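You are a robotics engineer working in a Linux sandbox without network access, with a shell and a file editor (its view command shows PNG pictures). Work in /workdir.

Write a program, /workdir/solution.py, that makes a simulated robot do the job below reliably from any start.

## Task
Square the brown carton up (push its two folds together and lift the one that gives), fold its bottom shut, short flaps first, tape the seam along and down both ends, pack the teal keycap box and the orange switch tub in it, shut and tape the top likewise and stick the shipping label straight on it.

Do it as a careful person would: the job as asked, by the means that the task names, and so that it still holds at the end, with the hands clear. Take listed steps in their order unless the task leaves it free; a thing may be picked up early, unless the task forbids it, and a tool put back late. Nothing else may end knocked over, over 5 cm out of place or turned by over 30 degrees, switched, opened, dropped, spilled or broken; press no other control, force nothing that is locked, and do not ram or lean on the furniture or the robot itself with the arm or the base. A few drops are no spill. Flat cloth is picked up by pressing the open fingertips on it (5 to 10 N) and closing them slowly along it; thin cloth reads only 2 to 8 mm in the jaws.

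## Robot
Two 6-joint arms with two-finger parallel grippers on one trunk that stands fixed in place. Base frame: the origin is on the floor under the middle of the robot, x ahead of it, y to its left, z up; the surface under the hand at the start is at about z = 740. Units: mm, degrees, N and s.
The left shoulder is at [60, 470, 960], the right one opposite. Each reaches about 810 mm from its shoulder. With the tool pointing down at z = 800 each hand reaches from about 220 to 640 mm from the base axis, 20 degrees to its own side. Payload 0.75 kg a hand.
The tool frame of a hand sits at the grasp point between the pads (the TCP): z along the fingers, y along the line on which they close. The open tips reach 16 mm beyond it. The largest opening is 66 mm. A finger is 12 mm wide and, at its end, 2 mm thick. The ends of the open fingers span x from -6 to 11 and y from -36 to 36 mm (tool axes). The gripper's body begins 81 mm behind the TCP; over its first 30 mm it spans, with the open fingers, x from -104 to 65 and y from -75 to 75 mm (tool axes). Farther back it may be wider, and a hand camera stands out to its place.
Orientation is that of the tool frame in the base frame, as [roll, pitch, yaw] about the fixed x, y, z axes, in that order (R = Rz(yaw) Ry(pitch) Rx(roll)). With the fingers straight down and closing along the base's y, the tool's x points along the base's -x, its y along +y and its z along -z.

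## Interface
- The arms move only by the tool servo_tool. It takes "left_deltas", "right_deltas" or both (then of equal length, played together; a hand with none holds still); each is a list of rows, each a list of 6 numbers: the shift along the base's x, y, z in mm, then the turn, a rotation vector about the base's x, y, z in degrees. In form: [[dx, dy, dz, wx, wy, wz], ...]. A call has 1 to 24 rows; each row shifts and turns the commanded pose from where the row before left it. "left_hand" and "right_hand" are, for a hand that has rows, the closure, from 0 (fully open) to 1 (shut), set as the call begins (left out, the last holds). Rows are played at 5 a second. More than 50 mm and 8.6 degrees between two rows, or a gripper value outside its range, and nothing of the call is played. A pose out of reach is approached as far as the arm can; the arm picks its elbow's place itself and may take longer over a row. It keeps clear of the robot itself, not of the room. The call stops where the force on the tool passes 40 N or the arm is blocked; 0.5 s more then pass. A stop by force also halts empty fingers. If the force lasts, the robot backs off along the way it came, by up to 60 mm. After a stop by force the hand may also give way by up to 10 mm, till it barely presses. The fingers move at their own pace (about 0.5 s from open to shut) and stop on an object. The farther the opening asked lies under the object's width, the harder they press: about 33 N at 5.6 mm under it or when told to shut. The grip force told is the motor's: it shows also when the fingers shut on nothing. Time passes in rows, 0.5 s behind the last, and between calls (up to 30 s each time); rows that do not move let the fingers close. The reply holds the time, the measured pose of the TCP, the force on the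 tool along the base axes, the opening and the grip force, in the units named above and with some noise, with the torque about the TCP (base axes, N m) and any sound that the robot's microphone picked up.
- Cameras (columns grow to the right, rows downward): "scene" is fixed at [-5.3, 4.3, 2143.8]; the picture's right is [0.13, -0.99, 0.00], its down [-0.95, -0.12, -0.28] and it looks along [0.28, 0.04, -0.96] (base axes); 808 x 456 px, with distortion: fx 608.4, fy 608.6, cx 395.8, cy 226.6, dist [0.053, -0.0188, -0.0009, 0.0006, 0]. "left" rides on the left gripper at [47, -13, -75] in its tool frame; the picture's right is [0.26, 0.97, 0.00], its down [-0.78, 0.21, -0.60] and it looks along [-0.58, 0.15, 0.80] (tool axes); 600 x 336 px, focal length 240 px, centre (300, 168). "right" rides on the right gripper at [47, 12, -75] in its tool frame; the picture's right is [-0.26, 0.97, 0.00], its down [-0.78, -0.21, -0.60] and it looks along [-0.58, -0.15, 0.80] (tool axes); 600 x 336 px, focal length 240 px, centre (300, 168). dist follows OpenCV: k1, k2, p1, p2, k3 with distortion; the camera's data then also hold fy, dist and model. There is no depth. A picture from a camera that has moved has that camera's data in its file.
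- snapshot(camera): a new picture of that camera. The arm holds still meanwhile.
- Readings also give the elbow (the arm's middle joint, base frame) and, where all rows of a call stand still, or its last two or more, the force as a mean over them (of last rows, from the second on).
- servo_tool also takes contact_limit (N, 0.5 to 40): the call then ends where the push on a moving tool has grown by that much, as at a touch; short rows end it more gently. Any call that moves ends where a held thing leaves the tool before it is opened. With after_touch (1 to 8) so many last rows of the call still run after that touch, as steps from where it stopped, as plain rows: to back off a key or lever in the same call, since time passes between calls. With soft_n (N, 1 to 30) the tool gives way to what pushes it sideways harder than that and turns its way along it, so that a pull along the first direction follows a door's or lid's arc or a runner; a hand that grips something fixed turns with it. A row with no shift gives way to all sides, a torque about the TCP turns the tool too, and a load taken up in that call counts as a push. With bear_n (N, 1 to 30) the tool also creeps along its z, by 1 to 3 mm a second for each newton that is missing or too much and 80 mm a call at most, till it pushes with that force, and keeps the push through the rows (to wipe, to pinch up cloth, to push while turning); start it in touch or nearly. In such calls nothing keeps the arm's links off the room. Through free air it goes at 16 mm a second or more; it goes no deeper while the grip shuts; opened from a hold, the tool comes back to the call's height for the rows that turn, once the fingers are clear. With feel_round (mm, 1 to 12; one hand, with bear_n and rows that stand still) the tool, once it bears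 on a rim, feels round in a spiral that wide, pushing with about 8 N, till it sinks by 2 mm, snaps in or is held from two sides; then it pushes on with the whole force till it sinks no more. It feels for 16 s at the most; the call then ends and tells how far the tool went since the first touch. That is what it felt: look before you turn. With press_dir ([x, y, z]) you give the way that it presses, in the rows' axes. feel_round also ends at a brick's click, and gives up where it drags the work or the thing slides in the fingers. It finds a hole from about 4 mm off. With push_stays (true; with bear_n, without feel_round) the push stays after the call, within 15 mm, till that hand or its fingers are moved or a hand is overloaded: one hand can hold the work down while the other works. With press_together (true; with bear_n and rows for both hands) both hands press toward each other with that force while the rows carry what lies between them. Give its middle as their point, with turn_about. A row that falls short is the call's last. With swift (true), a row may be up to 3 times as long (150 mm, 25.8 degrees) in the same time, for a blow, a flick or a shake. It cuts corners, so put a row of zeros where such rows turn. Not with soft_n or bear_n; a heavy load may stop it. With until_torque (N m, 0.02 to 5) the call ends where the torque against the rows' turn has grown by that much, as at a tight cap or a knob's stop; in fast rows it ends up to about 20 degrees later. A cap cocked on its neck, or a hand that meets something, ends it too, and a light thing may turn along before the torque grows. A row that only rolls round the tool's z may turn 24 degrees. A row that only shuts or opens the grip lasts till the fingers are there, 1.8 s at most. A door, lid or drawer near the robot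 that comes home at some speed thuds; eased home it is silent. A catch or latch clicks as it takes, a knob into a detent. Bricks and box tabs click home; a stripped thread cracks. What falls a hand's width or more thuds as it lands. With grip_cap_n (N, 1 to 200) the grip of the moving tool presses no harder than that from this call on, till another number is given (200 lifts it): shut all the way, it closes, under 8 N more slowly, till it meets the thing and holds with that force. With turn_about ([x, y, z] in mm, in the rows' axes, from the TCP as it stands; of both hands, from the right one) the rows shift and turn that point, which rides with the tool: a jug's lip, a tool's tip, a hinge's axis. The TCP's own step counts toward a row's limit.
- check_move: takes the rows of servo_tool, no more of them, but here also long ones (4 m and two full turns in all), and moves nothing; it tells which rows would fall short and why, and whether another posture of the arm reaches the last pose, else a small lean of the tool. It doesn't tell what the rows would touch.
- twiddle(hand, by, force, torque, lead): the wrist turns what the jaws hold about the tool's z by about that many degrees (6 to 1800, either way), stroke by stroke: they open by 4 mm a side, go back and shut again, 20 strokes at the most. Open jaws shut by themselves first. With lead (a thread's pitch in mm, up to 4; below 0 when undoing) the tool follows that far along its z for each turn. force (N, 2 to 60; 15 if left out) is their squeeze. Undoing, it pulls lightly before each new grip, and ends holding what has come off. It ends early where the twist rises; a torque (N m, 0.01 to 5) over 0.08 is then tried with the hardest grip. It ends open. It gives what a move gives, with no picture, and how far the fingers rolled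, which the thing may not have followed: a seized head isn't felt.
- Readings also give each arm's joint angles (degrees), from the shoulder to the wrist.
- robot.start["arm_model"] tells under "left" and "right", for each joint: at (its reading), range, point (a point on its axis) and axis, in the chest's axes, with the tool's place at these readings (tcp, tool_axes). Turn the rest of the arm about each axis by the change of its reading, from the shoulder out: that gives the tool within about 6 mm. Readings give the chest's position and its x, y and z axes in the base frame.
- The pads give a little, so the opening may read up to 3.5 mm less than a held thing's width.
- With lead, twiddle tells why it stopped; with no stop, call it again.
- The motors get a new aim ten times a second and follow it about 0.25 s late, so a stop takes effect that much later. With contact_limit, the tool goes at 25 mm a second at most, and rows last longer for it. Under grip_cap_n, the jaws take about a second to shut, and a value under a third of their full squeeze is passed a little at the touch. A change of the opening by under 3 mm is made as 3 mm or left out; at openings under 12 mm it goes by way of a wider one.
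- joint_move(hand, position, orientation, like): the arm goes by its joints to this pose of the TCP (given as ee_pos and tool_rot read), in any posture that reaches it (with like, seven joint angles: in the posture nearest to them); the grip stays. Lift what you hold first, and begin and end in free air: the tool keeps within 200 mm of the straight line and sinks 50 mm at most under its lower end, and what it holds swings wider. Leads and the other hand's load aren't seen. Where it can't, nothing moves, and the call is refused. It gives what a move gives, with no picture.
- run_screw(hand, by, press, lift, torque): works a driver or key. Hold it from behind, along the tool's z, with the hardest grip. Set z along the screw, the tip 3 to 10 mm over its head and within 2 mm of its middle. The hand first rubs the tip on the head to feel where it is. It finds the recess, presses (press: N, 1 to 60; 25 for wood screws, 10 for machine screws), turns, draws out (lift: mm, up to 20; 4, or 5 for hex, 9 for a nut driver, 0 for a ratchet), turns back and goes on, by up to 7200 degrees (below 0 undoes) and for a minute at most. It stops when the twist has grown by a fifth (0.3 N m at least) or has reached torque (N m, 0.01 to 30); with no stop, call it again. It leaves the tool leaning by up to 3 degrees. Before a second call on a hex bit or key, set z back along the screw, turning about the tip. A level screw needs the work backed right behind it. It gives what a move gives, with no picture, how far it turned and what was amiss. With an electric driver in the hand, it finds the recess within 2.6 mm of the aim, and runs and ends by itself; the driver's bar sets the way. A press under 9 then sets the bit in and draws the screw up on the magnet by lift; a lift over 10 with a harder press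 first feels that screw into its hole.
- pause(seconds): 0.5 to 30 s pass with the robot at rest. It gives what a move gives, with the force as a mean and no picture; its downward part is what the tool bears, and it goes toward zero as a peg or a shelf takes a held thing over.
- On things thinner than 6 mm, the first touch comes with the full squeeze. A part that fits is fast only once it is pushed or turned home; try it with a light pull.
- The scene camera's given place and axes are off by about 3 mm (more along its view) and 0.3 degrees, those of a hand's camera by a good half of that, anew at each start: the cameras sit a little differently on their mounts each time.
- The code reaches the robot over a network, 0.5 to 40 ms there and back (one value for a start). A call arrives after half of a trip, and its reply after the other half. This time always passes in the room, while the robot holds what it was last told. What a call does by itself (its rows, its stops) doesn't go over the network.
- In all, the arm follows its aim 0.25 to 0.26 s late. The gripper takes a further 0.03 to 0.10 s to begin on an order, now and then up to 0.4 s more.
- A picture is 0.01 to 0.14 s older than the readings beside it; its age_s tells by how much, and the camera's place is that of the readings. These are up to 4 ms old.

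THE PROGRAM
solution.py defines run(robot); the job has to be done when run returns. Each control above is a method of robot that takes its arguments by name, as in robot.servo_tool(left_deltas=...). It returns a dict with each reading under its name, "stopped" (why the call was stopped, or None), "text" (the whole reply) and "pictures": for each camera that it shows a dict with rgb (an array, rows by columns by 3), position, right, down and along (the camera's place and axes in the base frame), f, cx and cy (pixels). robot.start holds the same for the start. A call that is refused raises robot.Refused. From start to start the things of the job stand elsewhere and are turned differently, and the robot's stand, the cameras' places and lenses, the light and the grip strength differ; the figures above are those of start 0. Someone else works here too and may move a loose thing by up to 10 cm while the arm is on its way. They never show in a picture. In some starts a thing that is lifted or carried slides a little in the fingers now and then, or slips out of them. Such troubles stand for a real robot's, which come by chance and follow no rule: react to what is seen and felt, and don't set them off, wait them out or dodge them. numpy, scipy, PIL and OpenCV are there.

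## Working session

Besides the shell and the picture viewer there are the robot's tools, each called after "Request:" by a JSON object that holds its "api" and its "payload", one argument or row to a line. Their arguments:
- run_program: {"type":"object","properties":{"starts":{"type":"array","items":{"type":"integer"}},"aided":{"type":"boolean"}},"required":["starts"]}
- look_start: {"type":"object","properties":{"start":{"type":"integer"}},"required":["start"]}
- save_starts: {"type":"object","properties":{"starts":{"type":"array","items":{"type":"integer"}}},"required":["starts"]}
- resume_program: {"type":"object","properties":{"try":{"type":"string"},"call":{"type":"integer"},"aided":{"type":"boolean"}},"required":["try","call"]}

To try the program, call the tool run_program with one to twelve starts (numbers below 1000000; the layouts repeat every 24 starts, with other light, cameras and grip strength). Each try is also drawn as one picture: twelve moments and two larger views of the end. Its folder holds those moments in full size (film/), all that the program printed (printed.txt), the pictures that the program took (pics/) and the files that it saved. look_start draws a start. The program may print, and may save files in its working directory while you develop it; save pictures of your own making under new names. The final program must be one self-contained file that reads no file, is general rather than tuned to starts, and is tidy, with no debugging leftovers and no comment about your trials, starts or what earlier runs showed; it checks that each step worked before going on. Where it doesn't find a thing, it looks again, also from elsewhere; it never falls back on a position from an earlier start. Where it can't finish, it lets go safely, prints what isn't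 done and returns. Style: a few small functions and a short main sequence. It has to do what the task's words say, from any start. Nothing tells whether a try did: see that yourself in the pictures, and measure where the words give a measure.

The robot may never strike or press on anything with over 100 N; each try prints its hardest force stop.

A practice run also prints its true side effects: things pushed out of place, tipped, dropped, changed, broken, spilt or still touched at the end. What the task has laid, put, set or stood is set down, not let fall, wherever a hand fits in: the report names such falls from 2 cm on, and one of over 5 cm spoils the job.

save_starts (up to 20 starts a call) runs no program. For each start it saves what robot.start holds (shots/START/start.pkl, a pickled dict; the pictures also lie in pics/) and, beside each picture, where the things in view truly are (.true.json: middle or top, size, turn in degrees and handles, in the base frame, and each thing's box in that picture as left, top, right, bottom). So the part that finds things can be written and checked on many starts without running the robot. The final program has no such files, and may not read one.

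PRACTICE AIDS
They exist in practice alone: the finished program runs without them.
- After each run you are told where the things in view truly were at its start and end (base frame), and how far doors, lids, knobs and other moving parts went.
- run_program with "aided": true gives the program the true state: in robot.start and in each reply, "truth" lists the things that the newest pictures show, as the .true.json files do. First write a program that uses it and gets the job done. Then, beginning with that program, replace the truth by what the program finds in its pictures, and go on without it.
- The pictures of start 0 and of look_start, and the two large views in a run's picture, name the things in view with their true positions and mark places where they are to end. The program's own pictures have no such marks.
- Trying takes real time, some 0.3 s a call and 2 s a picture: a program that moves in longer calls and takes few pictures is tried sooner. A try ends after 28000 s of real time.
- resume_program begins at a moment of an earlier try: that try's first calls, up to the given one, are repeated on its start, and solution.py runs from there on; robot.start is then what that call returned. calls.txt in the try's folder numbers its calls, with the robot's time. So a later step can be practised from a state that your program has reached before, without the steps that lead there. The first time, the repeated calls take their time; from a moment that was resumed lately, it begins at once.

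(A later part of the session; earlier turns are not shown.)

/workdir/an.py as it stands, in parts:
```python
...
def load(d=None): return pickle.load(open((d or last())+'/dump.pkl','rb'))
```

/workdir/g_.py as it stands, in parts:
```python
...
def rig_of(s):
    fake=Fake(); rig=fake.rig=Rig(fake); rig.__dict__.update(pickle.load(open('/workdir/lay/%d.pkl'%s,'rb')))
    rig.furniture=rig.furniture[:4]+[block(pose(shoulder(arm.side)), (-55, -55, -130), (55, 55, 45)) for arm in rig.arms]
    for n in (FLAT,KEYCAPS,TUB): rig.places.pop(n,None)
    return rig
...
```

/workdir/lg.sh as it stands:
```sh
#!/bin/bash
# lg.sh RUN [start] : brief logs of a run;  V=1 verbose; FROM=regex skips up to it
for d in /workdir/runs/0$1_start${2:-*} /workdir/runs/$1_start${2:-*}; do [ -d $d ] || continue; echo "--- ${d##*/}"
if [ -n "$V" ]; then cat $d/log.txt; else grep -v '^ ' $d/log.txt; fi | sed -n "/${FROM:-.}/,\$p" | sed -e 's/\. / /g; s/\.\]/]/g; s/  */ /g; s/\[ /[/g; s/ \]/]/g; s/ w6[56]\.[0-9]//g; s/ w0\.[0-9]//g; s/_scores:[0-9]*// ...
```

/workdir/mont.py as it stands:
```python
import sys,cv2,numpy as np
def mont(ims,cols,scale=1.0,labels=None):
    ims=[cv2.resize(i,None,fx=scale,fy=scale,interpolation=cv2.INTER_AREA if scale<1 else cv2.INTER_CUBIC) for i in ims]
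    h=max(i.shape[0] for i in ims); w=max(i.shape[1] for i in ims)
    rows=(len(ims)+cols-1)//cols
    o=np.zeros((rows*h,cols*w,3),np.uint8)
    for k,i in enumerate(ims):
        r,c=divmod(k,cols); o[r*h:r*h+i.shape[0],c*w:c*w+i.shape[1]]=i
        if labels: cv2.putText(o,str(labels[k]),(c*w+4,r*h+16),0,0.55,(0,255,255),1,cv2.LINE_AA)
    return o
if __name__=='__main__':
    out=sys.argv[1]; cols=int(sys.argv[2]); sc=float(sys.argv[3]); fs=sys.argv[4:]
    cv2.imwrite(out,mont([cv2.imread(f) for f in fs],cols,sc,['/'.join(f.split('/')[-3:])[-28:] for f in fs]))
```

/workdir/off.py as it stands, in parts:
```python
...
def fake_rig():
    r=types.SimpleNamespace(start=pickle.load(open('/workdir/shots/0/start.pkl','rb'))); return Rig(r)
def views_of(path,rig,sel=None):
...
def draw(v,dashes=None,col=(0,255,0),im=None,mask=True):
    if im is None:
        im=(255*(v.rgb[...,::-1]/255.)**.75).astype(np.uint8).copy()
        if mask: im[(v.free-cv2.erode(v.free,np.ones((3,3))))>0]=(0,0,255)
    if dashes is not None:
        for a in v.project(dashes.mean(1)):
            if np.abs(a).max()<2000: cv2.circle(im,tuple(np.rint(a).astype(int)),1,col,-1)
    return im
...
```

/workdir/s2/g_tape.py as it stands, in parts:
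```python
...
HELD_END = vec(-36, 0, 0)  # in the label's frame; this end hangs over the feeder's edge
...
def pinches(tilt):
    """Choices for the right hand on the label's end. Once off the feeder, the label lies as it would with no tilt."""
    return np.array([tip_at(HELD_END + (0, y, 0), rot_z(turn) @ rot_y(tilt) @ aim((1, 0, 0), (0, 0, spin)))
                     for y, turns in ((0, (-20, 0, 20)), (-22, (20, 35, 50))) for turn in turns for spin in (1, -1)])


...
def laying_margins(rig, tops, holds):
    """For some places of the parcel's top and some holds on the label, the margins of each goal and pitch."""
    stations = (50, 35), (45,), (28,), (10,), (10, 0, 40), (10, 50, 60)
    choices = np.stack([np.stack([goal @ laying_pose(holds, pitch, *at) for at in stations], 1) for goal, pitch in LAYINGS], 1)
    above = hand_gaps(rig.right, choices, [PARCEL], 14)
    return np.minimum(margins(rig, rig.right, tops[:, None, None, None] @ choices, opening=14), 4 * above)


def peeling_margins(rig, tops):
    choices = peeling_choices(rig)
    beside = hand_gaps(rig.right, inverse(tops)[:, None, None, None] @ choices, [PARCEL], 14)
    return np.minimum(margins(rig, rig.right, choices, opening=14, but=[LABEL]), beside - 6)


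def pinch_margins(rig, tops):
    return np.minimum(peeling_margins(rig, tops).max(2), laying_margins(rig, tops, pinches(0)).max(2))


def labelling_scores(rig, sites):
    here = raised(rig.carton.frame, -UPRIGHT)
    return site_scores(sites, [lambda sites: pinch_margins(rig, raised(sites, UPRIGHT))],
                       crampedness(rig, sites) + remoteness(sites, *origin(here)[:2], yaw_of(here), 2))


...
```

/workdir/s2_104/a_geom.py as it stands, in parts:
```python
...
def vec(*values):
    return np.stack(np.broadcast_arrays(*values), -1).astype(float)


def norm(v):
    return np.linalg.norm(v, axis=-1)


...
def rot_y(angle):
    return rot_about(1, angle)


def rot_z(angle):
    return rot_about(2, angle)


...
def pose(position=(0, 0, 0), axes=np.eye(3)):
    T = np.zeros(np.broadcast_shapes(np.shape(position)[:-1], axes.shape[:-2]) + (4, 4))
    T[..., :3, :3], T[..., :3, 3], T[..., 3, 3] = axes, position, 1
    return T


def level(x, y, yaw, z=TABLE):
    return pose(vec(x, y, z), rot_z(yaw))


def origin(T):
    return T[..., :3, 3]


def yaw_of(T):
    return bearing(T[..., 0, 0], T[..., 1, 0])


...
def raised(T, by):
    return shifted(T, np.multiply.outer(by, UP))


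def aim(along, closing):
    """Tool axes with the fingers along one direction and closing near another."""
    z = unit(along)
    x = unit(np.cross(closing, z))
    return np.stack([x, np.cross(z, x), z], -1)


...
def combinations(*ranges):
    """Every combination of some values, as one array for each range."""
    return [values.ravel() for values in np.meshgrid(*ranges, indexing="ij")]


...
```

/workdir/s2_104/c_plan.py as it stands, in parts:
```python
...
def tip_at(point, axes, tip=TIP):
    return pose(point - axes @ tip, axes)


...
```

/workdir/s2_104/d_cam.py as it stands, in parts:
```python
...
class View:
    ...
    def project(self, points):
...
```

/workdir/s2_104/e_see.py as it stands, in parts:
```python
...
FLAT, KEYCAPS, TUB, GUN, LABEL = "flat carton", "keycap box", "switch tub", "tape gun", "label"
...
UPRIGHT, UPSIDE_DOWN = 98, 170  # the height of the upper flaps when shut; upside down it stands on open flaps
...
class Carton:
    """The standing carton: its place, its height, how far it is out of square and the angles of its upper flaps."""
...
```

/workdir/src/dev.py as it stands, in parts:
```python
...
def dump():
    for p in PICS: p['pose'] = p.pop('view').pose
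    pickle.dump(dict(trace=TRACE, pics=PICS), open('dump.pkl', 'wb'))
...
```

```bash
cd /workdir; W=200 ./lc.sh 104 45 355 378; sed -n 1,140p s2/z_dev.py | sed -n '105,175p'
```

```text
 #355 pres2045 l[298 -82 1056] e[4 1 -17] F[-3 -1 -3] w22.9 slip[5 -3 -2] bbf=90 bw=90 fbf=90 rbf=90 rw=89
 #356 with1080 l[314 -75 1141] e[16 7 15] F[-3 16 -11] w21.8 slip[5 -5 -2] ['heard: rip'] bbf=90 bw=90 fbf=90 rbf=90 rw=89
 #357 with1079 r[407 68 924] e[-4 3 1] F[-3 -4 18] w64.4 slip[5 -5 -2] bbf=90 bw=90 fbf=90 rbf=90 rw=89
 #358 with1080 r[401 25 969] e[-8 6 -5] F[8 11 -2] slip[6 -5 -2] bbf=61 bw=91 fbf=53 rbf=88 rw=88
 #359 park677 r[276 -571 1005] e[-1 0 -1] F[3 -1 1] slip[10 -7 5] bbf=59 bw=91 fbf=52 rbf=88 rw=88
route lowe1899 l 4 -9
route lowe1899 l 4 -9
TROUBLE put_gun_back the left arm finds no clear way #359 [('put_gun_back', 1959), ('lower_gun', 1899)]
 #360 with1080 l[302 -8 1181] e[15 7 12] F[2 -13 2] w21.8 slip[10 -7 5] ['heard: snap'] bbf=52 bw=91 fbf=49 rbf=88 rw=88
 #361 with1079 r[275 -571 1004] e[-2 0 -1] F[4 0 0] slip[10 -7 5] bbf=52 bw=91 fbf=49 rbf=88 rw=88
 #362 with1080 r[269 -570 1073] e[-2 -1 -1] F[-1 -1 -4] slip[11 -7 6] bbf=52 bw=91 fbf=49 rbf=88 rw=88
 #363 park677 r[275 -570 1003] e[-2 0 -2] F[0 0 2] slip[11 -7 6] bbf=52 bw=91 fbf=49 rbf=88 rw=88
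 #364 lowe1899 l[415 422 991] e[17 9 16] F[0 -1 -1] w21.8 slip[10 -9 5] fbf=49
 #365 lowe1899 l[399 416 970] e[1 3 -5] F[5 1 -3] w21.8 slip[10 -8 5] bbf=52 fbf=49
 #366 lowe1900 l[418 417 919] e[26 -52 156] F[-7 -1 0] w21.8 slip[-1 -7 7] bbf=52 fbf=49
 #367 lowe1900 l[436 447 904] e[43 -23 141] F[-8 0 -1] w21.8 slip[-1 -7 7] fbf=49
 #368 lowe1900 l[442 485 887] e[49 16 123] F[7 -1 -5] w21.8 slip[-2 -7 7] 
 #369 lowe1900 l[396 470 776] e[3 0 12] F[0 0 0] w21.8 slip[-42 -1 12] 
 #370 lowe1900 l[396 470 772] e[3 0 9] F[-7 1 27] w21.8 slip[-43 0 11] 
 #371 let1177 l[393 469 764] e[0 -1 1] F[0 0 2] w50.0 
 #372 let1178 l[393 469 863] e[1 -1 0] F[0 0 -4] w50.0 fbf=49
 #373 over928 l[336 530 1012] e[2 0 1] F[4 2 0] 
 #374 over928 
find tape gun m0.69 q0.42 [432 503] 19 err [0.6 1.9] -0.5
find upended tape gun m0.65 q0.10 [342 443] 40
find overturned tape gun m0.86 q0.24 [364 458] -158
TROUBLE tape_seam a move fell short: row 1 (row 1: the arm would meet the other arm #376 [('tape_near_end', 2068), ('press_wall', 2045)]
 #377 with1079 l[335 530 1012] e[2 0 2] F[3 0 0] C321,55,-127 
 #378 with1080 l[320 541 1078] e[0 -1 -1] F[0 -1 -3] C321,55,-127 
        def g(**kw):
            D.calls += 1; r = getattr(s._r, name)(**kw); D.truth = r.get('truth', D.truth); D.t = r.get('t', D.t)
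            D.known.update({t['name']: t for t in r.get('truth', [])})
            return r
        return g
def stage(rig, name, **extra):
    for p in D.pics:
        if p['view']: p['view'].cache.clear()
    rig.wait(); log('== STAGE', name, 'call', D.calls, 't', round(D.t), 'cpu', round(time.process_time()), 'grip', getattr(D, 'grip', 0), 'MB', __import__('resource').getrusage(0).ru_maxrss // 1024)
    r = {k: v for k, v in rig.__dict__.items() if k not in ('robot', 'left', 'right', 'arms', 'carton')}
    pickle.dump(dict(name=name, step=D.step, call=D.calls, rig=r, arms=[a.__dict__ for a in rig.arms], carton=rig.carton and (rig.carton.top, rig.carton.state()), kind=type(rig.carton).__name__, known=D.known, gauge=D.gauge, extra=extra), open('state_%.2f.pkl' % D.t, 'wb'))
def restore(rig, d):
    rig.__dict__.update(d["rig"])
    for a, v in zip(rig.arms, d['arms']): a.__dict__.update(v)
    if d['carton']: top, p = d['carton']; rig.carton = globals()[d.get('kind', 'Carton')](level(*p[:3]), top, p[3], p[4:])
    D.known, D.gauge, D.calls, D.extra, D.pairs, D.step = d['known'], d['gauge'], d['call'], d['extra'], [0] * 5, d['step']
def run(robot):
    robot = Counting(robot); D.step = -1
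    if robot.start['t'] > 0:
        robot.start = {**robot.start, 'pictures': pickle.load(open('/workdir/shots/0/start.pkl', 'rb'))['pictures']}
    rig = Rig(robot)
    if robot.start['t'] > 0:
        f = min(sorted(glob.glob('/workdir/runs/*_start%d/state_*.pkl' % START))[::-1], key=lambda f: round(abs(float(f[:-4].split('_')[-1]) - robot.start['t']), 1))
        log('resumed', f, robot.start['t']); restore(rig, pickle.load(open(f, 'rb')))
    try:
        if 'experiment' in globals(): experiment(rig)
        else:
            for D.step in range(D.step + 1, LAST):
                persist(rig, STEPS[D.step], tries=TRIES); stage(rig, STEPS[D.step].__name__)
    except Failed as e: trouble_note(run, e); View(rig); View(rig, rig.left); View(rig, rig.right)
    except Exception: log('CRASH', traceback.format_exc())
    finally:
        for p in D.pics:
            v = p.pop('view'); p['pose'] = v.pose if v else p['pose']
        pickle.dump(dict(pics=D.pics), open('dump.pkl', 'wb'))
STEPS = [s for s, _ in STEPS] + [park]; LAST = len(STEPS); TRIES = 4
```

```bash
cd /workdir; V=1 ./lg.sh 104 27 | sed -n '/#62[0-9] /,/TROUBLE tape_seam/p' | grep -v "PIC\|^ plan\|^ route" | cut -c1-170 | head -64
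```

```text
 #620 hold_flaps:1998 r[424 63 905] e[-1 -1 -1] F[0 1 3] slip[5 -2 -3] C334,93,44 btf=45 fbf=90 ftf=51 ltf=87 lw=88 rbf=89 rtf=87 rw=88
 #621 hold_flaps:1999 r[427 62 904] e[1 -1 -1] F[-5 -6 0] slip[5 -2 -3] C334,93,44 btf=45 fbf=90 ftf=51 ltf=87 lw=88 rbf=89 rtf=87 rw=88
 #622 hold_flaps:1999 r[425 63 905] e[0 0 -1] F[7 9 -1] slip[5 -2 -3] C334,93,44 btf=45 fbf=90 ftf=51 ltf=87 lw=88 rbf=89 rtf=87 rw=88
 #623 hold_flaps:2000 r[430 64 874] e[1 2 8] F[-6 -6 4] slip[5 -2 -3] C335,92,45 btf=64 fbf=90 ftf=67 ltf=88 lw=88 rbf=89 rtf=88 rw=88
 #624 hold_flaps:2001 r[429 62 850] e[1 0 0] F[3 2 17] w59.8 slip[6 -2 -3] C335,92,45 btf=90 fbf=90 ftf=90 ltf=90 lw=88 rbf=89 rtf=90 rw=88
carton #627 P118 q0.26 [390 36 45 0 90 90 90 90] 
 #628 tape_near_end:2063 l[262 -107 1038] e[-4 -1 -5] F[-2 12 -8] w21.9 slip[6 -2 -3] C335,92,45 btf=90 bw=91 ftf=90 ltf=90 lw=88 rtf=90
 roller (-140, 20, -4, 0, 0.0, '') [-143 6 16] -4 T[-145 1 15]-4 w21.9
 #629 tape_near_end:2064 l[269 -100 972] e[-5 -1 -7] F[0 0 0] w21.9 slip[5 -2 -3] C335,92,45 btf=90 bw=91 ftf=90 ltf=90 lw=88 rtf=90
 roller (-130, -44, -4, 0, 0.0, '') [-132 7 -50] -4 T[-135 5 -51]-4 w21.9
 #630 press_wall:2045 l[292 -82 974] e[6 4 -8] F[1 -13 -4] w21.9 slip[5 -2 -3] C335,92,45 btf=90 bw=91 ftf=90 ltf=90 lw=88 rtf=90
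 roller (-128, -44, 1, 0, 4.0, '') [-117 3 -51] 0 T[-119 -1 -51]-1 w21.9
 #631 press_wall:2045 l[294 -77 976] e[-1 1 -7] F[1 -14 -5] w22.1 slip[6 -2 -3] C335,92,45 btf=90 bw=91 ftf=90 ltf=90 lw=88 rtf=90
 roller (-117, -44, 1, 0, 4.0, '') [-118 4 -51] 1 T[-119 1 -51]1 w22.1
 #632 press_wall:2045 l[295 -75 978] e[1 3 -4] F[-3 3 -6] w22.3 slip[5 -2 -3] C335,92,45 btf=90 bw=91 ftf=90 ltf=90 lw=88 rtf=90
 roller (-118, -44, 1, 0, 4.0, '') [-118 5 -49] 2 T[-119 3 -48]2 w22.3
 #633 press_wall:2045 l[295 -77 995] e[1 2 -5] F[-1 -2 -8] w22.5 slip[5 -3 -3] C335,92,45 btf=90 bw=91 ftf=90 ltf=90 lw=88 rtf=90
 roller (-118, -26, 1, 0, 4.0, '') [-119 4 -31] 2 T[-120 1 -32]1 w22.5
 #634 press_wall:2045 l[297 -77 977] e[4 2 -5] F[-1 -2 0] w23.0 slip[5 -2 -3] C335,92,45 btf=90 bw=91 ftf=90 ltf=90 lw=88 rtf=90
 roller (-119, -44, 1, 0, 5.0, '') [-119 3 -50] 2 T[-119 0 -50]2 w23.0
 #635 press_wall:2045 l[295 -79 993] e[1 0 -8] F[-4 2 -7] w23.5 slip[5 -2 -3] ['heard: rip'] C335,92,45 btf=90 bw=91 ftf=90 ltf=90 lw=88 rtf=90
 roller (-119, -26, 1, 0, 5.0, ' rip') [-119 3 -34] 2 T[-120 0 -35]1 w23.5
 #636 press_wall:2045 l[293 -79 979] e[0 0 -4] F[-3 -3 0] w23.7 slip[6 -2 -3] ['heard: rip'] C335,92,45 btf=90 bw=91 ftf=90 ltf=90 lw=88 rtf=90
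 roller (-119, -44, 1, 0, 5.5, ' rip') [-119 4 -48] 1 T[-119 1 -48]0 w23.7
 #637 press_wall:2045 l[292 -80 989] e[0 0 -10] F[-2 -5 -10] w23.9 slip[5 -3 -3] C335,92,45 btf=90 bw=91 ftf=90 ltf=90 lw=88 rtf=90
 roller (-119, -28, 1, 0, 5.5, '') [-119 5 -37] 1 T[-118 3 -38]0 w23.9
 #638 press_wall:2045 l[293 -78 1007] e[1 1 -6] F[-2 -6 -8] w24.2 slip[5 -2 -3] ['heard: rip'] C335,92,45 btf=90 bw=91 ftf=90 ltf=90 lw=88 rtf=90
 roller (-119, -14, 1, 0, 5.5, ' rip') [-118 5 -20] 1 T[-122 4 -21]1 w24.2
 #639 press_wall:2045 l[295 -78 1021] e[1 1 -3] F[-1 -4 -7] w24.4 slip[4 -2 -3] C335,92,45 btf=90 bw=91 ftf=90 ltf=90 lw=88 rtf=90
 roller (-119, -2, 1, 0, 5.5, '') [-117 3 -5] 1 T[-121 3 -6]1 w24.4
 #640 tape_near_end:2071 l[274 -97 1019] e[-3 -1 -6] F[-3 11 -7] w21.9 slip[4 -5 -5] C335,92,45 btf=90 bw=91 ftf=90 ltf=90 lw=88 rtf=90
 roller (-126, 2, -4, 0, 0.0, '') [-128 6 -3] -4 T[-131 6 -7]-4 w21.9
 #641 tape_near_end:2071 l[273 -97 1037] e[-4 -1 -12] F[-1 4 -8] w21.9 slip[4 -6 -5] C335,92,45 btf=90 bw=91 ftf=90 ltf=90 lw=88 rtf=90
 roller (-126, 26, -4, 0, 0.0, '') [-127 8 15] -5 T[-132 10 11]-4 w21.9
 #642 tape_near_end:2071 l[296 -73 1041] e[-4 0 -8] F[3 -13 -2] w21.9 slip[5 -5 -5] C335,92,45 btf=90 bw=91 ftf=90 ltf=90 lw=88 rtf=90
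 roller (-94, 26, -4, 0, 0.0, '') [-96 7 18] -4 T[-99 8 15]-4 w21.9
 #643 tape_near_end:2071 l[296 -74 1034] e[-5 -3 1] F[1 -4 4] w21.9 slip[3 -5 -5] ['heard: rip'] C335,92,45 btf=90 bw=91 ftf=90 ltf=90 lw=88 rtf=90
 roller (-92, 10, -4, 9, 0.0, ' rip') [-98 2 10] -3 T[-100 9 8]-4 w21.9
 #644 run_tape:2093 r[430 63 912] e[1 1 1] F[0 1 -4] w59.8 slip[2 -6 -5] C335,92,45 btf=90 bw=91 ftf=90 ltf=90 lw=88 rtf=90
 #645 park:677 r[277 -573 1004] e[0 -2 -1] F[4 0 0] slip[2 -6 -4] C335,92,45 btf=90 bw=91 ftf=90 ltf=90 lw=88 rtf=90
 #646 run_tape:2096 l[319 -52 1036] e[-3 -2 1] F[0 -7 8] w21.9 slip[2 -5 -4] ['heard: rip'] C335,92,45 btf=90 bw=91 ftf=90 ltf=90 lw=88 rtf=90
 roller (-75, 9, 0, 12, 1.0, ' rip') [-78 1 10] 0 T[-78 9 8]-1 w21.9
 #647 run_tape:2096 l[375 3 1039] e[-4 -2 -1] F[1 -5 10] w21.9 slip[1 -5 -4] ['heard: rip'] C335,92,45 btf=90 bw=91 ftf=90 ltf=90 lw=88 rtf=90
 roller (-25, 10, 9, 17, 1.0, ' rip') [-29 3 9] 9 T[-31 15 8]9 w21.9
 #648 run_tape:2096 l[424 57 1029] e[-3 4 -10] F[0 -1 5] w21.9 slip[-12 -4 -1] ['heard: snap'] C335,92,45 btf=90 bw=91 ftf=90 ltf=90 lw=88 rtf=90
 roller (40, 10, 10, 17, 1.0, ' snap') [43 11 0] 10 T[40 57 11]10 w21.9
 #649 run_tape:2096 l[457 91 1023] e[-5 3 -17] F[-7 4 -3] w21.9 slip[-16 -3 -1] C335,92,45 btf=90 bw=91 ftf=90 ltf=90 lw=88 rtf=90
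 roller (85, 10, 11, 17, 1.0, '') [87 16 -6] 10 T[86 71 10]11 w21.9
 #650 withdraw:1080 l[455 92 1084] e[-2 1 -9] F[1 0 -7] w21.9 slip[-6 -4 -2] C335,92,45 btf=90 bw=91 ftf=90 ltf=90 lw=88 rtf=90
 #651 withdraw:1079 r[275 -573 1003] e[-2 -2 -2] F[3 0 1] slip[-6 -4 -2] C335,92,45 btf=90 bw=91 ftf=90 ltf=90 lw=88 rtf=90
 #652 withdraw:1080 r[271 -571 1072] e[0 -1 0] F[0 0 -3] slip[-7 -4 -3] C335,92,45 btf=90 bw=91 ftf=90 ltf=90 lw=88 rtf=90
 #653 park:677 r[276 -573 1006] e[-1 -2 0] F[-1 0 2] slip[-6 -4 -3] C335,92,45 btf=90 bw=91 ftf=90 ltf=90 lw=88 rtf=90
 #654 lower_gun:1899 l[421 413 969] e[-4 -1 -5] F[0 0 0] w21.9 slip[4 -6 -5] C335,92,45 btf=90 ftf=90 rtf=90
 #655 lower_gun:1900 l[442 424 913] e[22 -74 149] F[-7 -1 -1] w21.9 slip[2 -6 -5] C335,92,45 btf=90 ftf=90 rtf=90
 #656 lower_gun:1900 l[461 462 900] e[41 -36 136] F[-7 -1 -2] w21.9 slip[3 -7 -6] C335,92,45 ftf=90 rtf=90
 #657 lower_gun:1900 l[469 512 883] e[49 14 119] F[7 0 -5] w21.9 slip[3 -8 -6] C335,92,45 rtf=90
 #658 lower_gun:1900 l[417 500 773] e[-3 1 10] F[0 2 0] w21.9 slip[-39 -3 2] C335,92,45 ftf=90 rtf=90
 #659 lower_gun:1900 l[416 499 763] e[-4 0 0] F[-3 0 5] w21.9 slip[-43 -2 2] C335,92,45 ftf=90 rtf=90
 #660 let_go:1177 l[416 499 763] e[-4 0 0] F[0 0 0] w49.9 C335,92,45 ftf=90 rtf=90
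 #661 let_go:1178 l[416 498 861] e[-4 -1 -3] F[0 0 -3] w49.9 C335,92,45 ftf=90 rtf=90
 #662 overviews:928 l[334 527 1001] e[1 -2 -9] F[4 1 1] C335,92,45 
 #663 overviews:928 l[331 527 1005] e[-3 -2 -5] F[4 0 0] C335,92,45 
 #664 overviews:928 C335,92,45 
find tape gun m0.74 q0.41 [454 530] 16 err [-0.8 1] 0.2
```

```bash
cd /workdir; ls runs/104_start47 runs/104_start47/pics | head -40; ls runs/104_start47/pics | wc -l; cat mk.sh; cat off.py; cat sh.py | head -30; cat t_e.py | head -30
```

```text
runs/104_start47:
calls.txt
dump.pkl
film
film.png
log.txt
pics
printed.txt
solution.py
state_108.60.pkl

runs/104_start47/pics:
000_left.json
000_left.png
000_right.json
000_right.png
000_scene.json
000_scene.png
004_scene.json
004_scene.png
008_left.json
008_left.png
011_left.json
011_left.png
015_left.json
015_left.png
018_left.json
018_left.png
022_left.json
022_left.png
025_left.json
025_left.png
029_left.json
029_left.png
032_left.json
032_left.png
036_left.json
036_left.png
041_right.json
041_right.png
378
#!/bin/bash
# mk.sh [last step | experiment file] : build a development solution.py
cd /workdir; cat s2/[a-z]_*.py > solution.py
case "$1" in [0-9]*) echo "LAST = $1" >> solution.py;; ?*) cat "$1" >> solution.py;; esac; python3 -c "import solution"
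# offline helpers on the new sources
import pickle,glob,sys,time,types
for f in sorted(glob.glob('/workdir/s2/[a-x]_*.py')): exec(compile(open(f).read(),f,'exec'))
from mont import mont
np.set_printoptions(suppress=True, linewidth=200, precision=1)
log=print
def note(*a): pass
keep=plan_note=route_note=find_note=carton_note=note
def fake_rig():
    r=types.SimpleNamespace(start=pickle.load(open('/workdir/shots/0/start.pkl','rb'))); return Rig(r)
def views_of(path,rig,sel=None):
    out=[]; P=pickle.load(open(path if path.endswith('pkl') else path+'/dump.pkl','rb'))['pics']
    for p in (P if sel is None else [P[i] for i in sel]):
        v=View.__new__(View); v.pose,v.focal,v.centre,v.dist,v.name=p['pose'],p['focal'],p['centre'],p['dist'],p['cam']
        v.rgb=p['rgb'] if p['rgb'].ndim==3 else cv2.imdecode(p['rgb'],1)
        v.arm={'left':rig.left,'right':rig.right}.get(v.name); v.truth=p['truth']; v.cache={}; v.call=p['call']; v.extra=p
        for a in rig.arms: a.q=p['q'][a.name] if 'q' in p else joints(a.side,p['tools'][a.name]); a.opening=p['opening'][a.name]
        if '066' in path and len(out)<19:
            for a,(o,m) in zip(rig.arms,pickle.load(open(path+'/cal.pkl','rb'))[0]): a.q=a.q+o
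        v.free=v.free_of_arms(rig); out.append(v)
    return out
def draw(v,dashes=None,col=(0,255,0),im=None,mask=True):
    if im is None:
        im=(255*(v.rgb[...,::-1]/255.)**.75).astype(np.uint8).copy()
        if mask: im[(v.free-cv2.erode(v.free,np.ones((3,3))))>0]=(0,0,255)
    if dashes is not None:
        for a in v.project(dashes.mean(1)):
            if np.abs(a).max()<2000: cv2.circle(im,tuple(np.rint(a).astype(int)),1,col,-1)
    return im
def true_place(T,name):
    if name==FLAT: t=T['brown carton inside']; return level(*t['top'][:2],t['yaw'])@pose((75,40,0))
    t=T[{KEYCAPS:'teal keycap box',TUB:'orange switch tub',GUN:'blue tape gun',LABEL:'shipping label'}[name]]
    return level(*t['centre'][:2],t['yaw']+90*(name==LABEL))
# sh.py RUN_START indices [cols scale] : montage of a run's pictures; env M=1 draws the carton known at the next picture; Z zooms the scene
import os
from off import *
a=sys.argv[1:]; n,s=a[0].split('_'); d='runs/%03d_start%s'%(int(n),s); P=pickle.load(open(d+'/dump.pkl','rb'))['pics']
idx=eval('list(range(len(P)))[%s]'%a[1]) if ':' in a[1] else eval('[%s]'%a[1])
cols=int(a[2]) if len(a)>2 else 3; sc=float(a[3]) if len(a)>3 else .9; o=[]; rig=fake_rig()
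for i,v in zip(idx,views_of(d,rig,idx)):
    dashes=None
    if os.environ.get('M'):
        nxt=next((p['carton'] for p in P[i+1:] if p['carton'] and p['call']>P[i]['call']+3),P[-1]['carton']); top,p=nxt
        dashes=Carton(level(*p[:3]),top).model(p[None])[0][0]
    im=draw(v,dashes,mask=False)
    if v.name=='scene':
        c=v.project(vec(400,60,860)); k=v.focal[0]/norm(origin(v.pose)-[400,60,860])*float(os.environ.get('Z',1.5))
        im=cv2.warpAffine(im,np.array([[k,0,c[0]-300*k],[0,k,c[1]-168*k]]),(600,336),flags=cv2.INTER_CUBIC|cv2.WARP_INVERSE_MAP)
    o.append(im)
cv2.imwrite('v/a.png',mont(o,cols,sc,['%d %s #%d'%(i%len(P),P[i]['cam'],P[i]['call']) for i in idx]))
from off import *
import off
OVERTURNED, TURNED_OVER = "overturned tape gun", pose((96, -18.5, 56), rot_x(180))
THINGS[OVERTURNED] = Thing(["blue"], [rectangle(-57, 57, -10.5, 10.5, 44)], [], [apply(TURNED_OVER, line) for line in GUN_UNDERSIDE],[])
for r,s in ((101,13),(101,21),(103,10),(103,20),(103,23)):
    d='runs/%d_start%d'%(r,s); rig=fake_rig()
    st=pickle.load(open(sorted(glob.glob(d+'/state_*.pkl'),key=lambda f:float(f[:-4].split('_')[-1]))[-1],'rb')); rig.gains=st['rig']['gains']; g=st['known']['blue tape gun']; print(s,g['handles'],g['yaw'],g['tilt'])
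    P=pickle.load(open(d+'/dump.pkl','rb'))['pics']; i=next(i for i,p in enumerate(P) if p['call']>st['call'])
    V=views_of(d,rig,list(range(i,i+(4 if (r,s)==(103,10) else 8))))
    for name in (ON_EDGE,OVERTURNED):
        f=find(rig,V,name,(200,-150))
        if f is None: print(name,None); continue
        ends=f@pose(axes=rot_z(vec(0,180)))
        for T in ends:
            dashes=dashed(*THINGS[name].marks)
            b,q=fit(V,lambda p:(placed(level(*p.T),np.r_[dashes,dashed(*THINGS[name].patches)]),None),(*origin(T)[:2],yaw_of(T)),(10,10,8))
            t,n=support(V,placed(T[None],dashes),None,(),3)
            print('  ',name[:5],origin(T)[:2].round(),round(yaw_of(T)),'sup %.1f/%.0f'%(t[0],n[0]),'refit q%.2f'%q,b.round(),'orange %.2f'%np.nanmean(votes(rig,V,['orange'],apply(T,grid((80,-50),(180,50),45,5)))), 'high %.2f'%np.nanmean(votes(rig,V,['orange'],apply(T,grid((100,-20),(160,20),100,5)))))
```

```bash
cd /workdir; python3 - <<'E'
import pickle
P=pickle.load(open('runs/104_start47/dump.pkl','rb'))['pics']
print([(i,p['cam'],p['call']) for i,p in enumerate(P)][18:40])
print([t for t in P[26]['truth'] if 'tub' in t['name']])
P=pickle.load(open('runs/103_start22/dump.pkl','rb'))['pics']
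print([(i,p['cam'],p['call']) for i,p in enumerate(P)][18:40])
print([[t for t in P[i]['truth'] if 'keycap' in t['name']] for i in (22,23,24,25)])
E
python3 sh.py 104_47 23,24,25,27,28,29 3 0.8; cat runs/104_start47/printed.txt | tail -5
```

```text
[(18, 'right', 58), (19, 'scene', 62), (20, 'left', 63), (21, 'scene', 67), (22, 'right', 68), (23, 'scene', 72), (24, 'right', 73), (25, 'scene', 92), (26, 'right', 93), (27, 'scene', 110), (28, 'right', 111), (29, 'scene', 116), (30, 'left', 117), (31, 'scene', 121), (32, 'right', 122), (33, 'scene', 126), (34, 'left', 127), (35, 'scene', 131), (36, 'right', 132), (37, 'scene', 140), (38, 'right', 141), (39, 'scene', 146)]
[{'name': 'orange switch tub', 'centre': [433.0, 7.0, 771.0], 'size': [54.0, 54.0, 62.0], 'yaw': 118.0, 'tilt': 0, 'foot_top_z': [740.0, 802.0]}]
[(18, 'right', 58), (19, 'scene', 62), (20, 'left', 63), (21, 'scene', 67), (22, 'right', 68), (23, 'scene', 72), (24, 'right', 73), (25, 'scene', 85), (26, 'right', 86), (27, 'scene', 91), (28, 'left', 92), (29, 'scene', 96), (30, 'right', 97), (31, 'scene', 101), (32, 'left', 102), (33, 'scene', 106), (34, 'right', 107), (35, 'scene', 111), (36, 'right', 112), (37, 'scene', 124), (38, 'right', 125), (39, 'scene', 130)]
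[[{'name': 'teal keycap box', 'centre': [348.0, -174.0, 756.0], 'size': [130.0, 50.0, 32.0], 'yaw': -177.0, 'tilt': 0, 'foot_top_z': [740.0, 772.0]}], [{'name': 'teal keycap box', 'centre': [348.0, -174.0, 756.0], 'size': [130.0, 50.0, 32.0], 'yaw': -177.0, 'tilt': 0, 'foot_top_z': [740.0, 772.0]}], [{'name': 'teal keycap box', 'centre': [348.0, -174.0, 756.0], 'size': [130.0, 50.0, 32.0], 'yaw': -177.0, 'tilt': 0, 'foot_top_z': [740.0, 772.0]}], [{'name': 'teal keycap box', 'centre': [365.0, -191.0, 765.0], 'size': [130.0, 50.0, 32.0], 'yaw': -176.0, 'tilt': 90, 'foot_top_z': [740.0, 790.0]}]]
the switch tub is not to be seen: trying again
the switch tub is not to be seen: trying again
the switch tub is not to be seen: trying again
the switch tub is not to be seen: trying again
the switch tub is not to be seen: trying again
```

View /workdir/v/a.png

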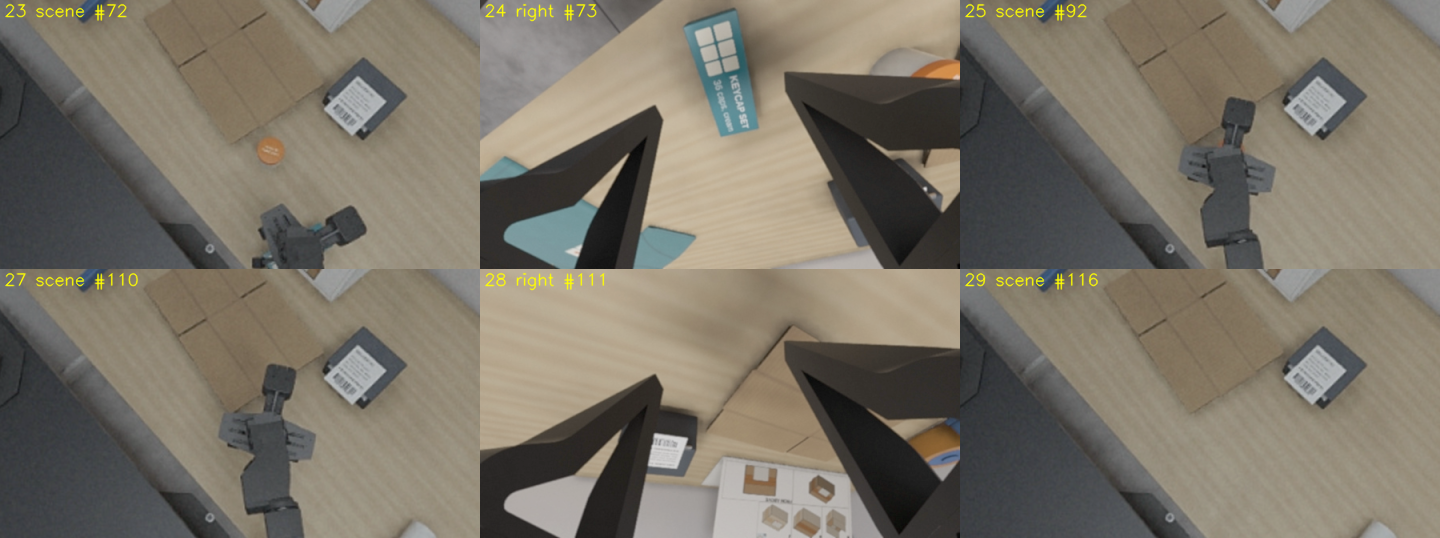

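```bash
cd /workdir; python3 - <<'E'
from off import *
rig=fake_rig(); o=[]
for d,idx,key in (('runs/104_start47',(31,32,36),'tub'),('runs/103_start22',(26,30,34),'keycap')):
    for v in views_of(d,rig,idx):
        t=[t for t in v.truth if key in t['name']]; print(t)
        im=draw(v,mask=False)
        c=v.project(vec(*(t[0]['centre'] if t else (477,-345,767))))
        k=v.focal[0]/norm(origin(v.pose)-t[0]['centre'])*.6 if t else 1
        o.append(cv2.warpAffine(im,np.array([[k,0,c[0]-300*k],[0,k,c[1]-168*k]]),(600,336),flags=cv2.INTER_CUBIC|cv2.WARP_INVERSE_MAP))
cv2.imwrite('v/a.png',mont(o,3,.8,list('abcdef')))
E
```

```text
[{'name': 'orange switch tub', 'centre': [477.0, -345.0, 767.0], 'size': [54.0, 54.0, 62.0], 'yaw': 95.0, 'tilt': 89, 'foot_top_z': [735.0, 799.0]}]
[{'name': 'orange switch tub', 'centre': [477.0, -345.0, 767.0], 'size': [54.0, 54.0, 62.0], 'yaw': 95.0, 'tilt': 89, 'foot_top_z': [735.0, 799.0]}]
[{'name': 'orange switch tub', 'centre': [477.0, -345.0, 767.0], 'size': [54.0, 54.0, 62.0], 'yaw': 95.0, 'tilt': 89, 'foot_top_z': [735.0, 799.0]}]
[{'name': 'teal keycap box', 'centre': [365.0, -191.0, 765.0], 'size': [130.0, 50.0, 32.0], 'yaw': -176.0, 'tilt': 90, 'foot_top_z': [740.0, 790.0]}]
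[{'name': 'teal keycap box', 'centre': [365.0, -191.0, 765.0], 'size': [130.0, 50.0, 32.0], 'yaw': -176.0, 'tilt': 90, 'foot_top_z': [740.0, 790.0]}]
[{'name': 'teal keycap box', 'centre': [365.0, -191.0, 765.0], 'size': [130.0, 50.0, 32.0], 'yaw': -176.0, 'tilt': 90, 'foot_top_z': [740.0, 790.0]}]
```

View /workdir/v/a.png

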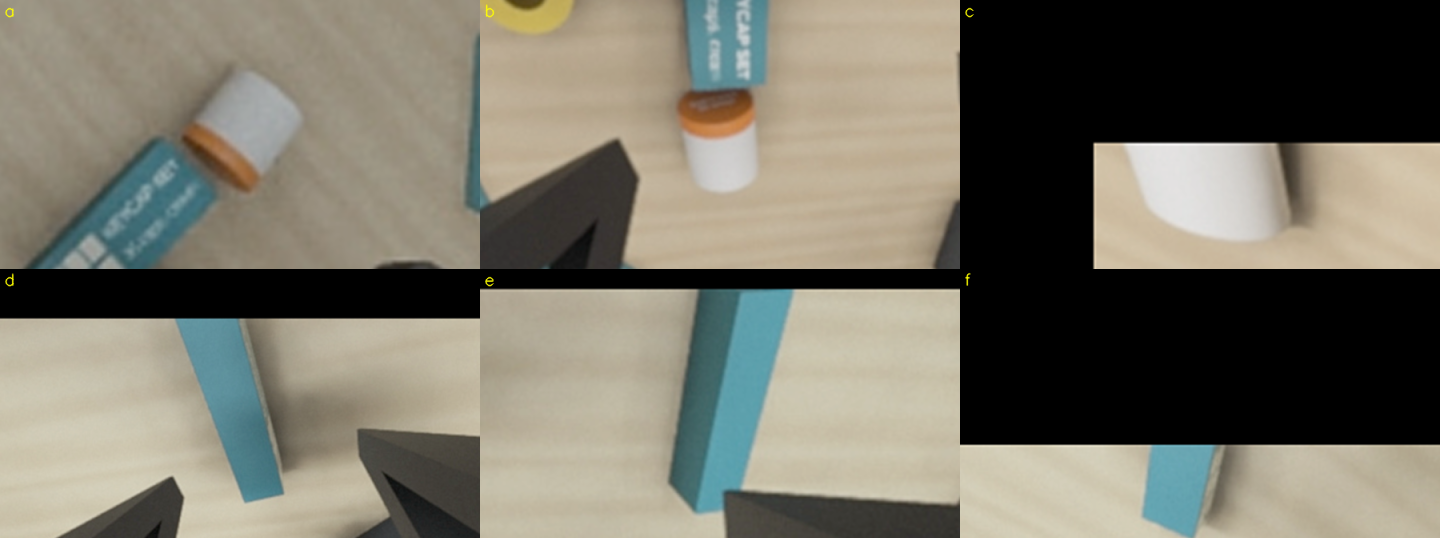

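```bash
cd /workdir; cat g_.py; cat dall.sh; cat > t_l2.py <<'E'
from g_ import *
import off, time
def best(rig):
    sites=level(*combinations(np.arange(max(rig.edge + 100, 320), 440, 12), range(-40,150,15), range(0,49,8)))
    t=time.time(); s=labelling_scores(rig,sites); i=s.argmax(); tops=raised(sites[i:i+1],UPRIGHT)
    pm=pinch_margins(rig,tops)[0]; k=pm.argmax(); lm=laying_margins(rig,tops,pinches(0))[0,k]
    return '%s %d s%.0f peel%.0f lay%.0f g%d (%.1fs)'%(origin(sites[i])[:2].round(),yaw_of(sites[i]),s[i],peeling_margins(rig,tops)[0,k].max(),lm.max(),lm.argmax()//3,time.time()-t)
off.site_note=lambda *a:0
for s in range(24):
    rig=rig_of(s); rig.carton=Carton(level(390,35,44),UPRIGHT,0,[90]*4)
    for n in (FLAT,KEYCAPS,TUB): rig.places.pop(n,None)
    out=[]
    for G in (pose((0, 26, 0), rot_z(vec(0, 180))), [pose((0,y,0),rot_z(t)) for y in (26,-26) for t in (0,180)]):
        off.LAYINGS=list(itertools.product(G,(30,38,46))); out.append(best(rig))
    print(s,origin(rig.places[LABEL])[:2].round(),round(yaw_of(rig.places[LABEL])),' | '.join(out))
E
python3 t_l2.py
```

```text
import sys; sys.argv=['x']
exec(open('dry.py').read().split("if __name__")[0])
def rig_of(s):
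    fake=Fake(); rig=fake.rig=Rig(fake); rig.__dict__.update(pickle.load(open('/workdir/lay/%d.pkl'%s,'rb')))
    rig.furniture=rig.furniture[:4]+[block(pose(shoulder(arm.side)), (-55, -55, -130), (55, 55, 45)) for arm in rig.arms]
    for n in (FLAT,KEYCAPS,TUB): rig.places.pop(n,None)
    return rig
if __name__=='__main__':
  for s in (4,3,6):
    rig=rig_of(s); print('start',s,'edge',rig.edge, 'label',origin(rig.places[LABEL]).round())
    for far in (60,68):
      ST=np.array([gun_pose(*at) for at in ((-135, -46, -4), (-95,-46,-4),(-98, 28, -4), (40, 12, 8), (130, 0, far), (130, -50, far), (100,-50,far), (150, -50, 35))])
      sites=level(*combinations(np.arange(max(rig.edge+90,300),440,15),range(-60,200,20),range(25,91,5)))
      L=[margins(rig,rig.left,sites[:,None]@raised(ST,top)@GUN_GRASP,held=in_tool(GUN_GRASP,GUN_SHAPE),opening=22) for top in (UPRIGHT,UPSIDE_DOWN)]
      ok=np.minimum(*L)>-5; S=sites[ok]
      R=[margins(rig,rig.right,S[:,None,None]@np.stack([raised(holding_poses(), top + up) for up in (0, 60)], 1),opening=OPEN).max(1) for top in (UPRIGHT,UPSIDE_DOWN)]
      gap=footprint_gaps(rig,S,109,79)
      sc=np.min([L[0][ok],L[1][ok],*R,gap-10],0)
      for yaw in range(25,91,5):
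        m=np.abs(yaw_of(S)-yaw)<1
        if m.any(): i=np.where(m)[0][sc[m].argmax()]; print(' far',far,'yaw',yaw,origin(S[i])[:2],[round(v[i]) for v in (L[0][ok],L[1][ok],*R,gap)], 'n>8',(sc[m]>8).sum())
#!/bin/bash
cd /workdir; (python3 dry.py 0 1 2 3 4 5 6 7 8 9 10 > /tmp/d1.txt 2>&1 & python3 dry.py 11 12 13 14 15 16 17 18 19 20 21 22 23 > /tmp/d2.txt 2>&1; wait); cat /tmp/d1.txt /tmp/d2.txt | grep "^start\|calls\|TROUBLE\|route\|Error\|  plan\|site.*score -" | sed -E 's/edge.*//; s/\. +/ /g; s/calls.*cpu [0-9]+//; s/_scores:[0-9]+//; s/:[0-9]{3,4} / /' | tr -s ' ' | tr '\n' ' ' | sed 's/start/\n/g' | cut -c1-${W:-300}
    site labelling_scores:2267 [392.  50.] 40 margins [14] score 9 here 5
    site labelling_scores:2267 [392.  50.] 40 margins [14] score 9 here 5
0 [ 539. -126.] 0 [392.  50.] 40 s9 peel14 lay18 g0 (2.6s) | [392.  50.] 40 s9 peel14 lay18 g0 (2.6s)
    site labelling_scores:2267 [392.  35.] 40 margins [16] score 10 here 5
    site labelling_scores:2267 [392.  35.] 40 margins [16] score 10 here 5
1 [ 557. -131.] 18 [392.  35.] 40 s10 peel16 lay17 g0 (2.6s) | [392.  35.] 40 s10 peel16 lay17 g0 (2.6s)
    site labelling_scores:2267 [394.  35.] 40 margins [11] score 10 here -2
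    site labelling_scores:2267 [394.  35.] 40 margins [11] score 10 here -2
2 [ 602. -112.] -1 [394.  35.] 40 s10 peel11 lay17 g0 (1.0s) | [394.  35.] 40 s10 peel11 lay17 g0 (1.0s)
    site labelling_scores:2267 [362.  80.] 40 margins [10] score 8 here -40
    site labelling_scores:2267 [362.  80.] 40 margins [10] score 8 here -40
3 [603.  18.] -20 [362.  80.] 40 s8 peel10 lay17 g0 (2.1s) | [362.  80.] 40 s8 peel10 lay17 g0 (2.1s)
    site labelling_scores:2267 [406.  35.] 40 margins [14] score 9 here 5
    site labelling_scores:2267 [406.  35.] 40 margins [14] score 9 here 5
4 [ 640. -121.] -11 [406.  35.] 40 s9 peel14 lay15 g0 (0.8s) | [406.  35.] 40 s9 peel14 lay15 g0 (0.8s)
    site labelling_scores:2267 [332.  80.] 40 margins [12] score 7 here -43
    site labelling_scores:2267 [332.  80.] 40 margins [12] score 7 here -43
5 [546.  23.] -13 [332.  80.] 40 s7 peel12 lay14 g0 (2.9s) | [332.  80.] 40 s7 peel12 lay14 g0 (2.9s)
    site labelling_scores:2267 [344. 140.] 48 margins [13] score 5 here -39
    site labelling_scores:2267 [344. 140.] 48 margins [13] score 5 here -39
6 [554.  66.] -12 [344. 140.] 48 s5 peel13 lay17 g0 (2.9s) | [344. 140.] 48 s5 peel13 lay17 g0 (2.9s)
    site labelling_scores:2267 [406.  20.] 48 margins [11] score 9 here 2
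    site labelling_scores:2267 [406.  20.] 48 margins [11] score 9 here 2
7 [ 553. -115.] -1 [406.  20.] 48 s9 peel15 lay11 g0 (2.3s) | [406.  20.] 48 s9 peel15 lay11 g0 (2.3s)
    site labelling_scores:2267 [374.  50.] 40 margins [11] score 9 here -11
    site labelling_scores:2267 [374.  50.] 40 margins [11] score 9 here -11
8 [587. -87.] 0 [374.  50.] 40 s9 peel11 lay18 g0 (2.3s) | [374.  50.] 40 s9 peel11 lay18 g0 (2.3s)
    site labelling_scores:2267 [398.  35.] 40 margins [12] score 10 here -3
    site labelling_scores:2267 [398.  35.] 40 margins [12] score 10 here -3
9 [ 606. -108.] 0 [398.  35.] 40 s10 peel12 lay16 g0 (1.1s) | [398.  35.] 40 s10 peel12 lay16 g0 (1.1s)
    site labelling_scores:2267 [398. 140.] 48 margins [14] score 6 here -42
    site labelling_scores:2267 [398. 140.] 48 margins [14] score 6 here -42
10 [582.  72.] 19 [398. 140.] 48 s6 peel15 lay14 g0 (1.9s) | [398. 140.] 48 s6 peel15 lay14 g0 (1.9s)
    site labelling_scores:2267 [390.  35.] 40 margins [17] score 10 here -7
    site labelling_scores:2267 [390.  35.] 40 margins [17] score 10 here -7
11 [555. -96.] 15 [390.  35.] 40 s10 peel17 lay17 g0 (2.5s) | [390.  35.] 40 s10 peel17 lay17 g0 (2.2s)
    site labelling_scores:2267 [390.  35.] 40 margins [15] score 10 here -33
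    site labelling_scores:2267 [390.  35.] 40 margins [15] score 10 here -33
12 [605. -48.] -18 [390.  35.] 40 s10 peel15 lay17 g0 (2.0s) | [390.  35.] 40 s10 peel15 lay17 g0 (2.0s)
    site labelling_scores:2267 [380.  65.] 40 margins [18] score 9 here -50
    site labelling_scores:2267 [380.  65.] 40 margins [18] score 9 here -50
13 [ 425. -119.] 14 [380.  65.] 40 s9 peel18 lay18 g0 (2.5s) | [380.  65.] 40 s9 peel18 lay18 g0 (2.1s)
    site labelling_scores:2267 [390.  50.] 16 margins [11] score 8 here -33
    site labelling_scores:2267 [390.  50.] 16 margins [11] score 8 here -33
14 [577.   0.] 7 [390.  50.] 16 s8 peel11 lay15 g0 (1.4s) | [390.  50.] 16 s8 peel11 lay15 g0 (1.4s)
    site labelling_scores:2267 [410.  20.] 48 margins [11] score 9 here -8
    site labelling_scores:2267 [410.  20.] 48 margins [11] score 9 here -8
15 [ 556. -104.] 0 [410.  20.] 48 s9 peel15 lay11 g0 (1.4s) | [410.  20.] 48 s9 peel15 lay11 g0 (1.4s)
    site labelling_scores:2267 [394.  35.] 40 margins [15] score 10 here -4
    site labelling_scores:2267 [394.  35.] 40 margins [15] score 10 here -4
16 [ 638. -106.] -15 [394.  35.] 40 s10 peel15 lay17 g0 (0.7s) | [394.  35.] 40 s10 peel15 lay17 g0 (0.7s)
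    site labelling_scores:2267 [386.  35.] 40 margins [-1] score -1 here -9
    site labelling_scores:2267 [386.  35.] 40 margins [-1] score -1 here -9
17 [600.  93.] 35 [386.  35.] 40 s-1 peel-1 lay17 g0 (1.3s) | [386.  35.] 40 s-1 peel-1 lay17 g0 (1.4s)
    site labelling_scores:2267 [358. 140.] 48 margins [-1] score -6 here -42
    site labelling_scores:2267 [358. 140.] 48 margins [-1] score -6 here -42
18 [592.  53.] -35 [358. 140.] 48 s-6 peel6 lay-1 g0 (1.4s) | [358. 140.] 48 s-6 peel6 lay-1 g0 (1.5s)
    site labelling_scores:2267 [394.  50.] 40 margins [18] score 9 here -7
    site labelling_scores:2267 [394.  50.] 40 margins [18] score 9 here -7
19 [ 601. -106.] -1 [394.  50.] 40 s9 peel18 lay18 g0 (0.7s) | [394.  50.] 40 s9 peel18 lay18 g0 (0.7s)
    site labelling_scores:2267 [390.  50.] 40 margins [17] score 9 here -9
    site labelling_scores:2267 [390.  50.] 40 margins [17] score 9 here -9
20 [ 596. -102.] 0 [390.  50.] 40 s9 peel17 lay18 g0 (0.9s) | [390.  50.] 40 s9 peel17 lay18 g0 (0.8s)
    site labelling_scores:2267 [392.  35.] 40 margins [15] score 10 here -7
    site labelling_scores:2267 [392.  35.] 40 margins [15] score 10 here -7
21 [ 496. -121.] -17 [392.  35.] 40 s10 peel15 lay17 g0 (1.8s) | [392.  35.] 40 s10 peel15 lay17 g0 (1.8s)
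    site labelling_scores:2267 [394.  35.] 40 margins [17] score 10 here 5
    site labelling_scores:2267 [394.  35.] 40 margins [17] score 10 here 5
22 [ 550. -111.] 34 [394.  35.] 40 s10 peel17 lay17 g0 (1.3s) | [394.  35.] 40 s10 peel17 lay17 g0 (1.3s)
    site labelling_scores:2267 [410.  20.] 48 margins [11] score 9 here -29
    site labelling_scores:2267 [410.  20.] 48 margins [11] score 9 here -29
23 [619. -42.] 2 [410.  20.] 48 s9 peel11 lay11 g0 (1.4s) | [410.  20.] 48 s9 peel11 lay11 g0 (1.4s)
```

```bash
cd /workdir; cat > t_l2.py <<'E'
from g_ import *
import time
G_=labelling_scores.__globals__; G_['site_note']=lambda *a:0
def best(rig,ys,yaws):
    sites=level(*combinations(np.arange(max(rig.edge + 100, 320), 440, 12), ys, yaws))
    t=time.time(); s=labelling_scores(rig,sites); i=s.argmax(); tops=raised(sites[i:i+1],UPRIGHT); P=G_['pinches']
    pm=pinch_margins(rig,tops)[0]; k=pm.argmax(); lm=laying_margins(rig,tops,P(0))[0,k]
    return '%s %d s%.0f pinch%d peel%.0f lay%.0f g%d (%.1fs)'%(origin(sites[i])[:2].round(),yaw_of(sites[i]),s[i],k,peeling_margins(rig,tops)[0,k].max(),lm.max(),lm.argmax()//3,time.time()-t)
old=G_['pinches']
def more(tilt):
    return np.array([tip_at(HELD_END + (0, y, 0), rot_z(turn) @ rot_y(tilt) @ aim((1, 0, 0), (0, 0, spin)))
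                     for y, turns in ((0, (-20, 0, 20)), (-22, (20, 35, 50,65)),(22,(-20,-35))) for turn in turns for spin in (1, -1)])
for s in (17,18):
    rig=rig_of(s); rig.carton=Carton(level(390,35,44),UPRIGHT,0,[90]*4)
    for nm,G,P,ys,yaws in (('both',(26,-26),old,range(-40,150,15),range(0,49,8)),('far',(26,),old,range(-40,230,15),range(-16,73,8)),('pinch',(26,),more,range(-40,150,15),range(0,49,8)),('all',(26,-26),more,range(-40,230,15),range(-16,73,8))):
        G_['LAYINGS']=list(itertools.product([pose((0,y,0),rot_z(t)) for y in G for t in (0,180)],(30,38,46))); G_['pinches']=P
        print(s,nm,best(rig,ys,yaws))
E
python3 t_l2.py
```

```text
17 both [386.  35.] 40 s-1 pinch8 peel-1 lay17 g2 (2.7s)
17 far [386.  35.] 40 s-1 pinch8 peel-1 lay17 g0 (3.1s)
17 pinch [386.  35.] 40 s-1 pinch8 peel-1 lay17 g0 (1.9s)
17 all [386.  35.] 40 s-1 pinch8 peel-1 lay17 g2 (9.6s)
18 both [358. 125.] 24 s2 pinch11 peel6 lay7 g2 (3.7s)
18 far [370. 155.] 48 s2 pinch11 peel6 lay11 g0 (3.2s)
18 pinch [358. 140.] 48 s-6 pinch11 peel6 lay-1 g0 (2.0s)
18 all [346. 125.] 8 s3 pinch13 peel9 lay8 g2 (9.7s)
```

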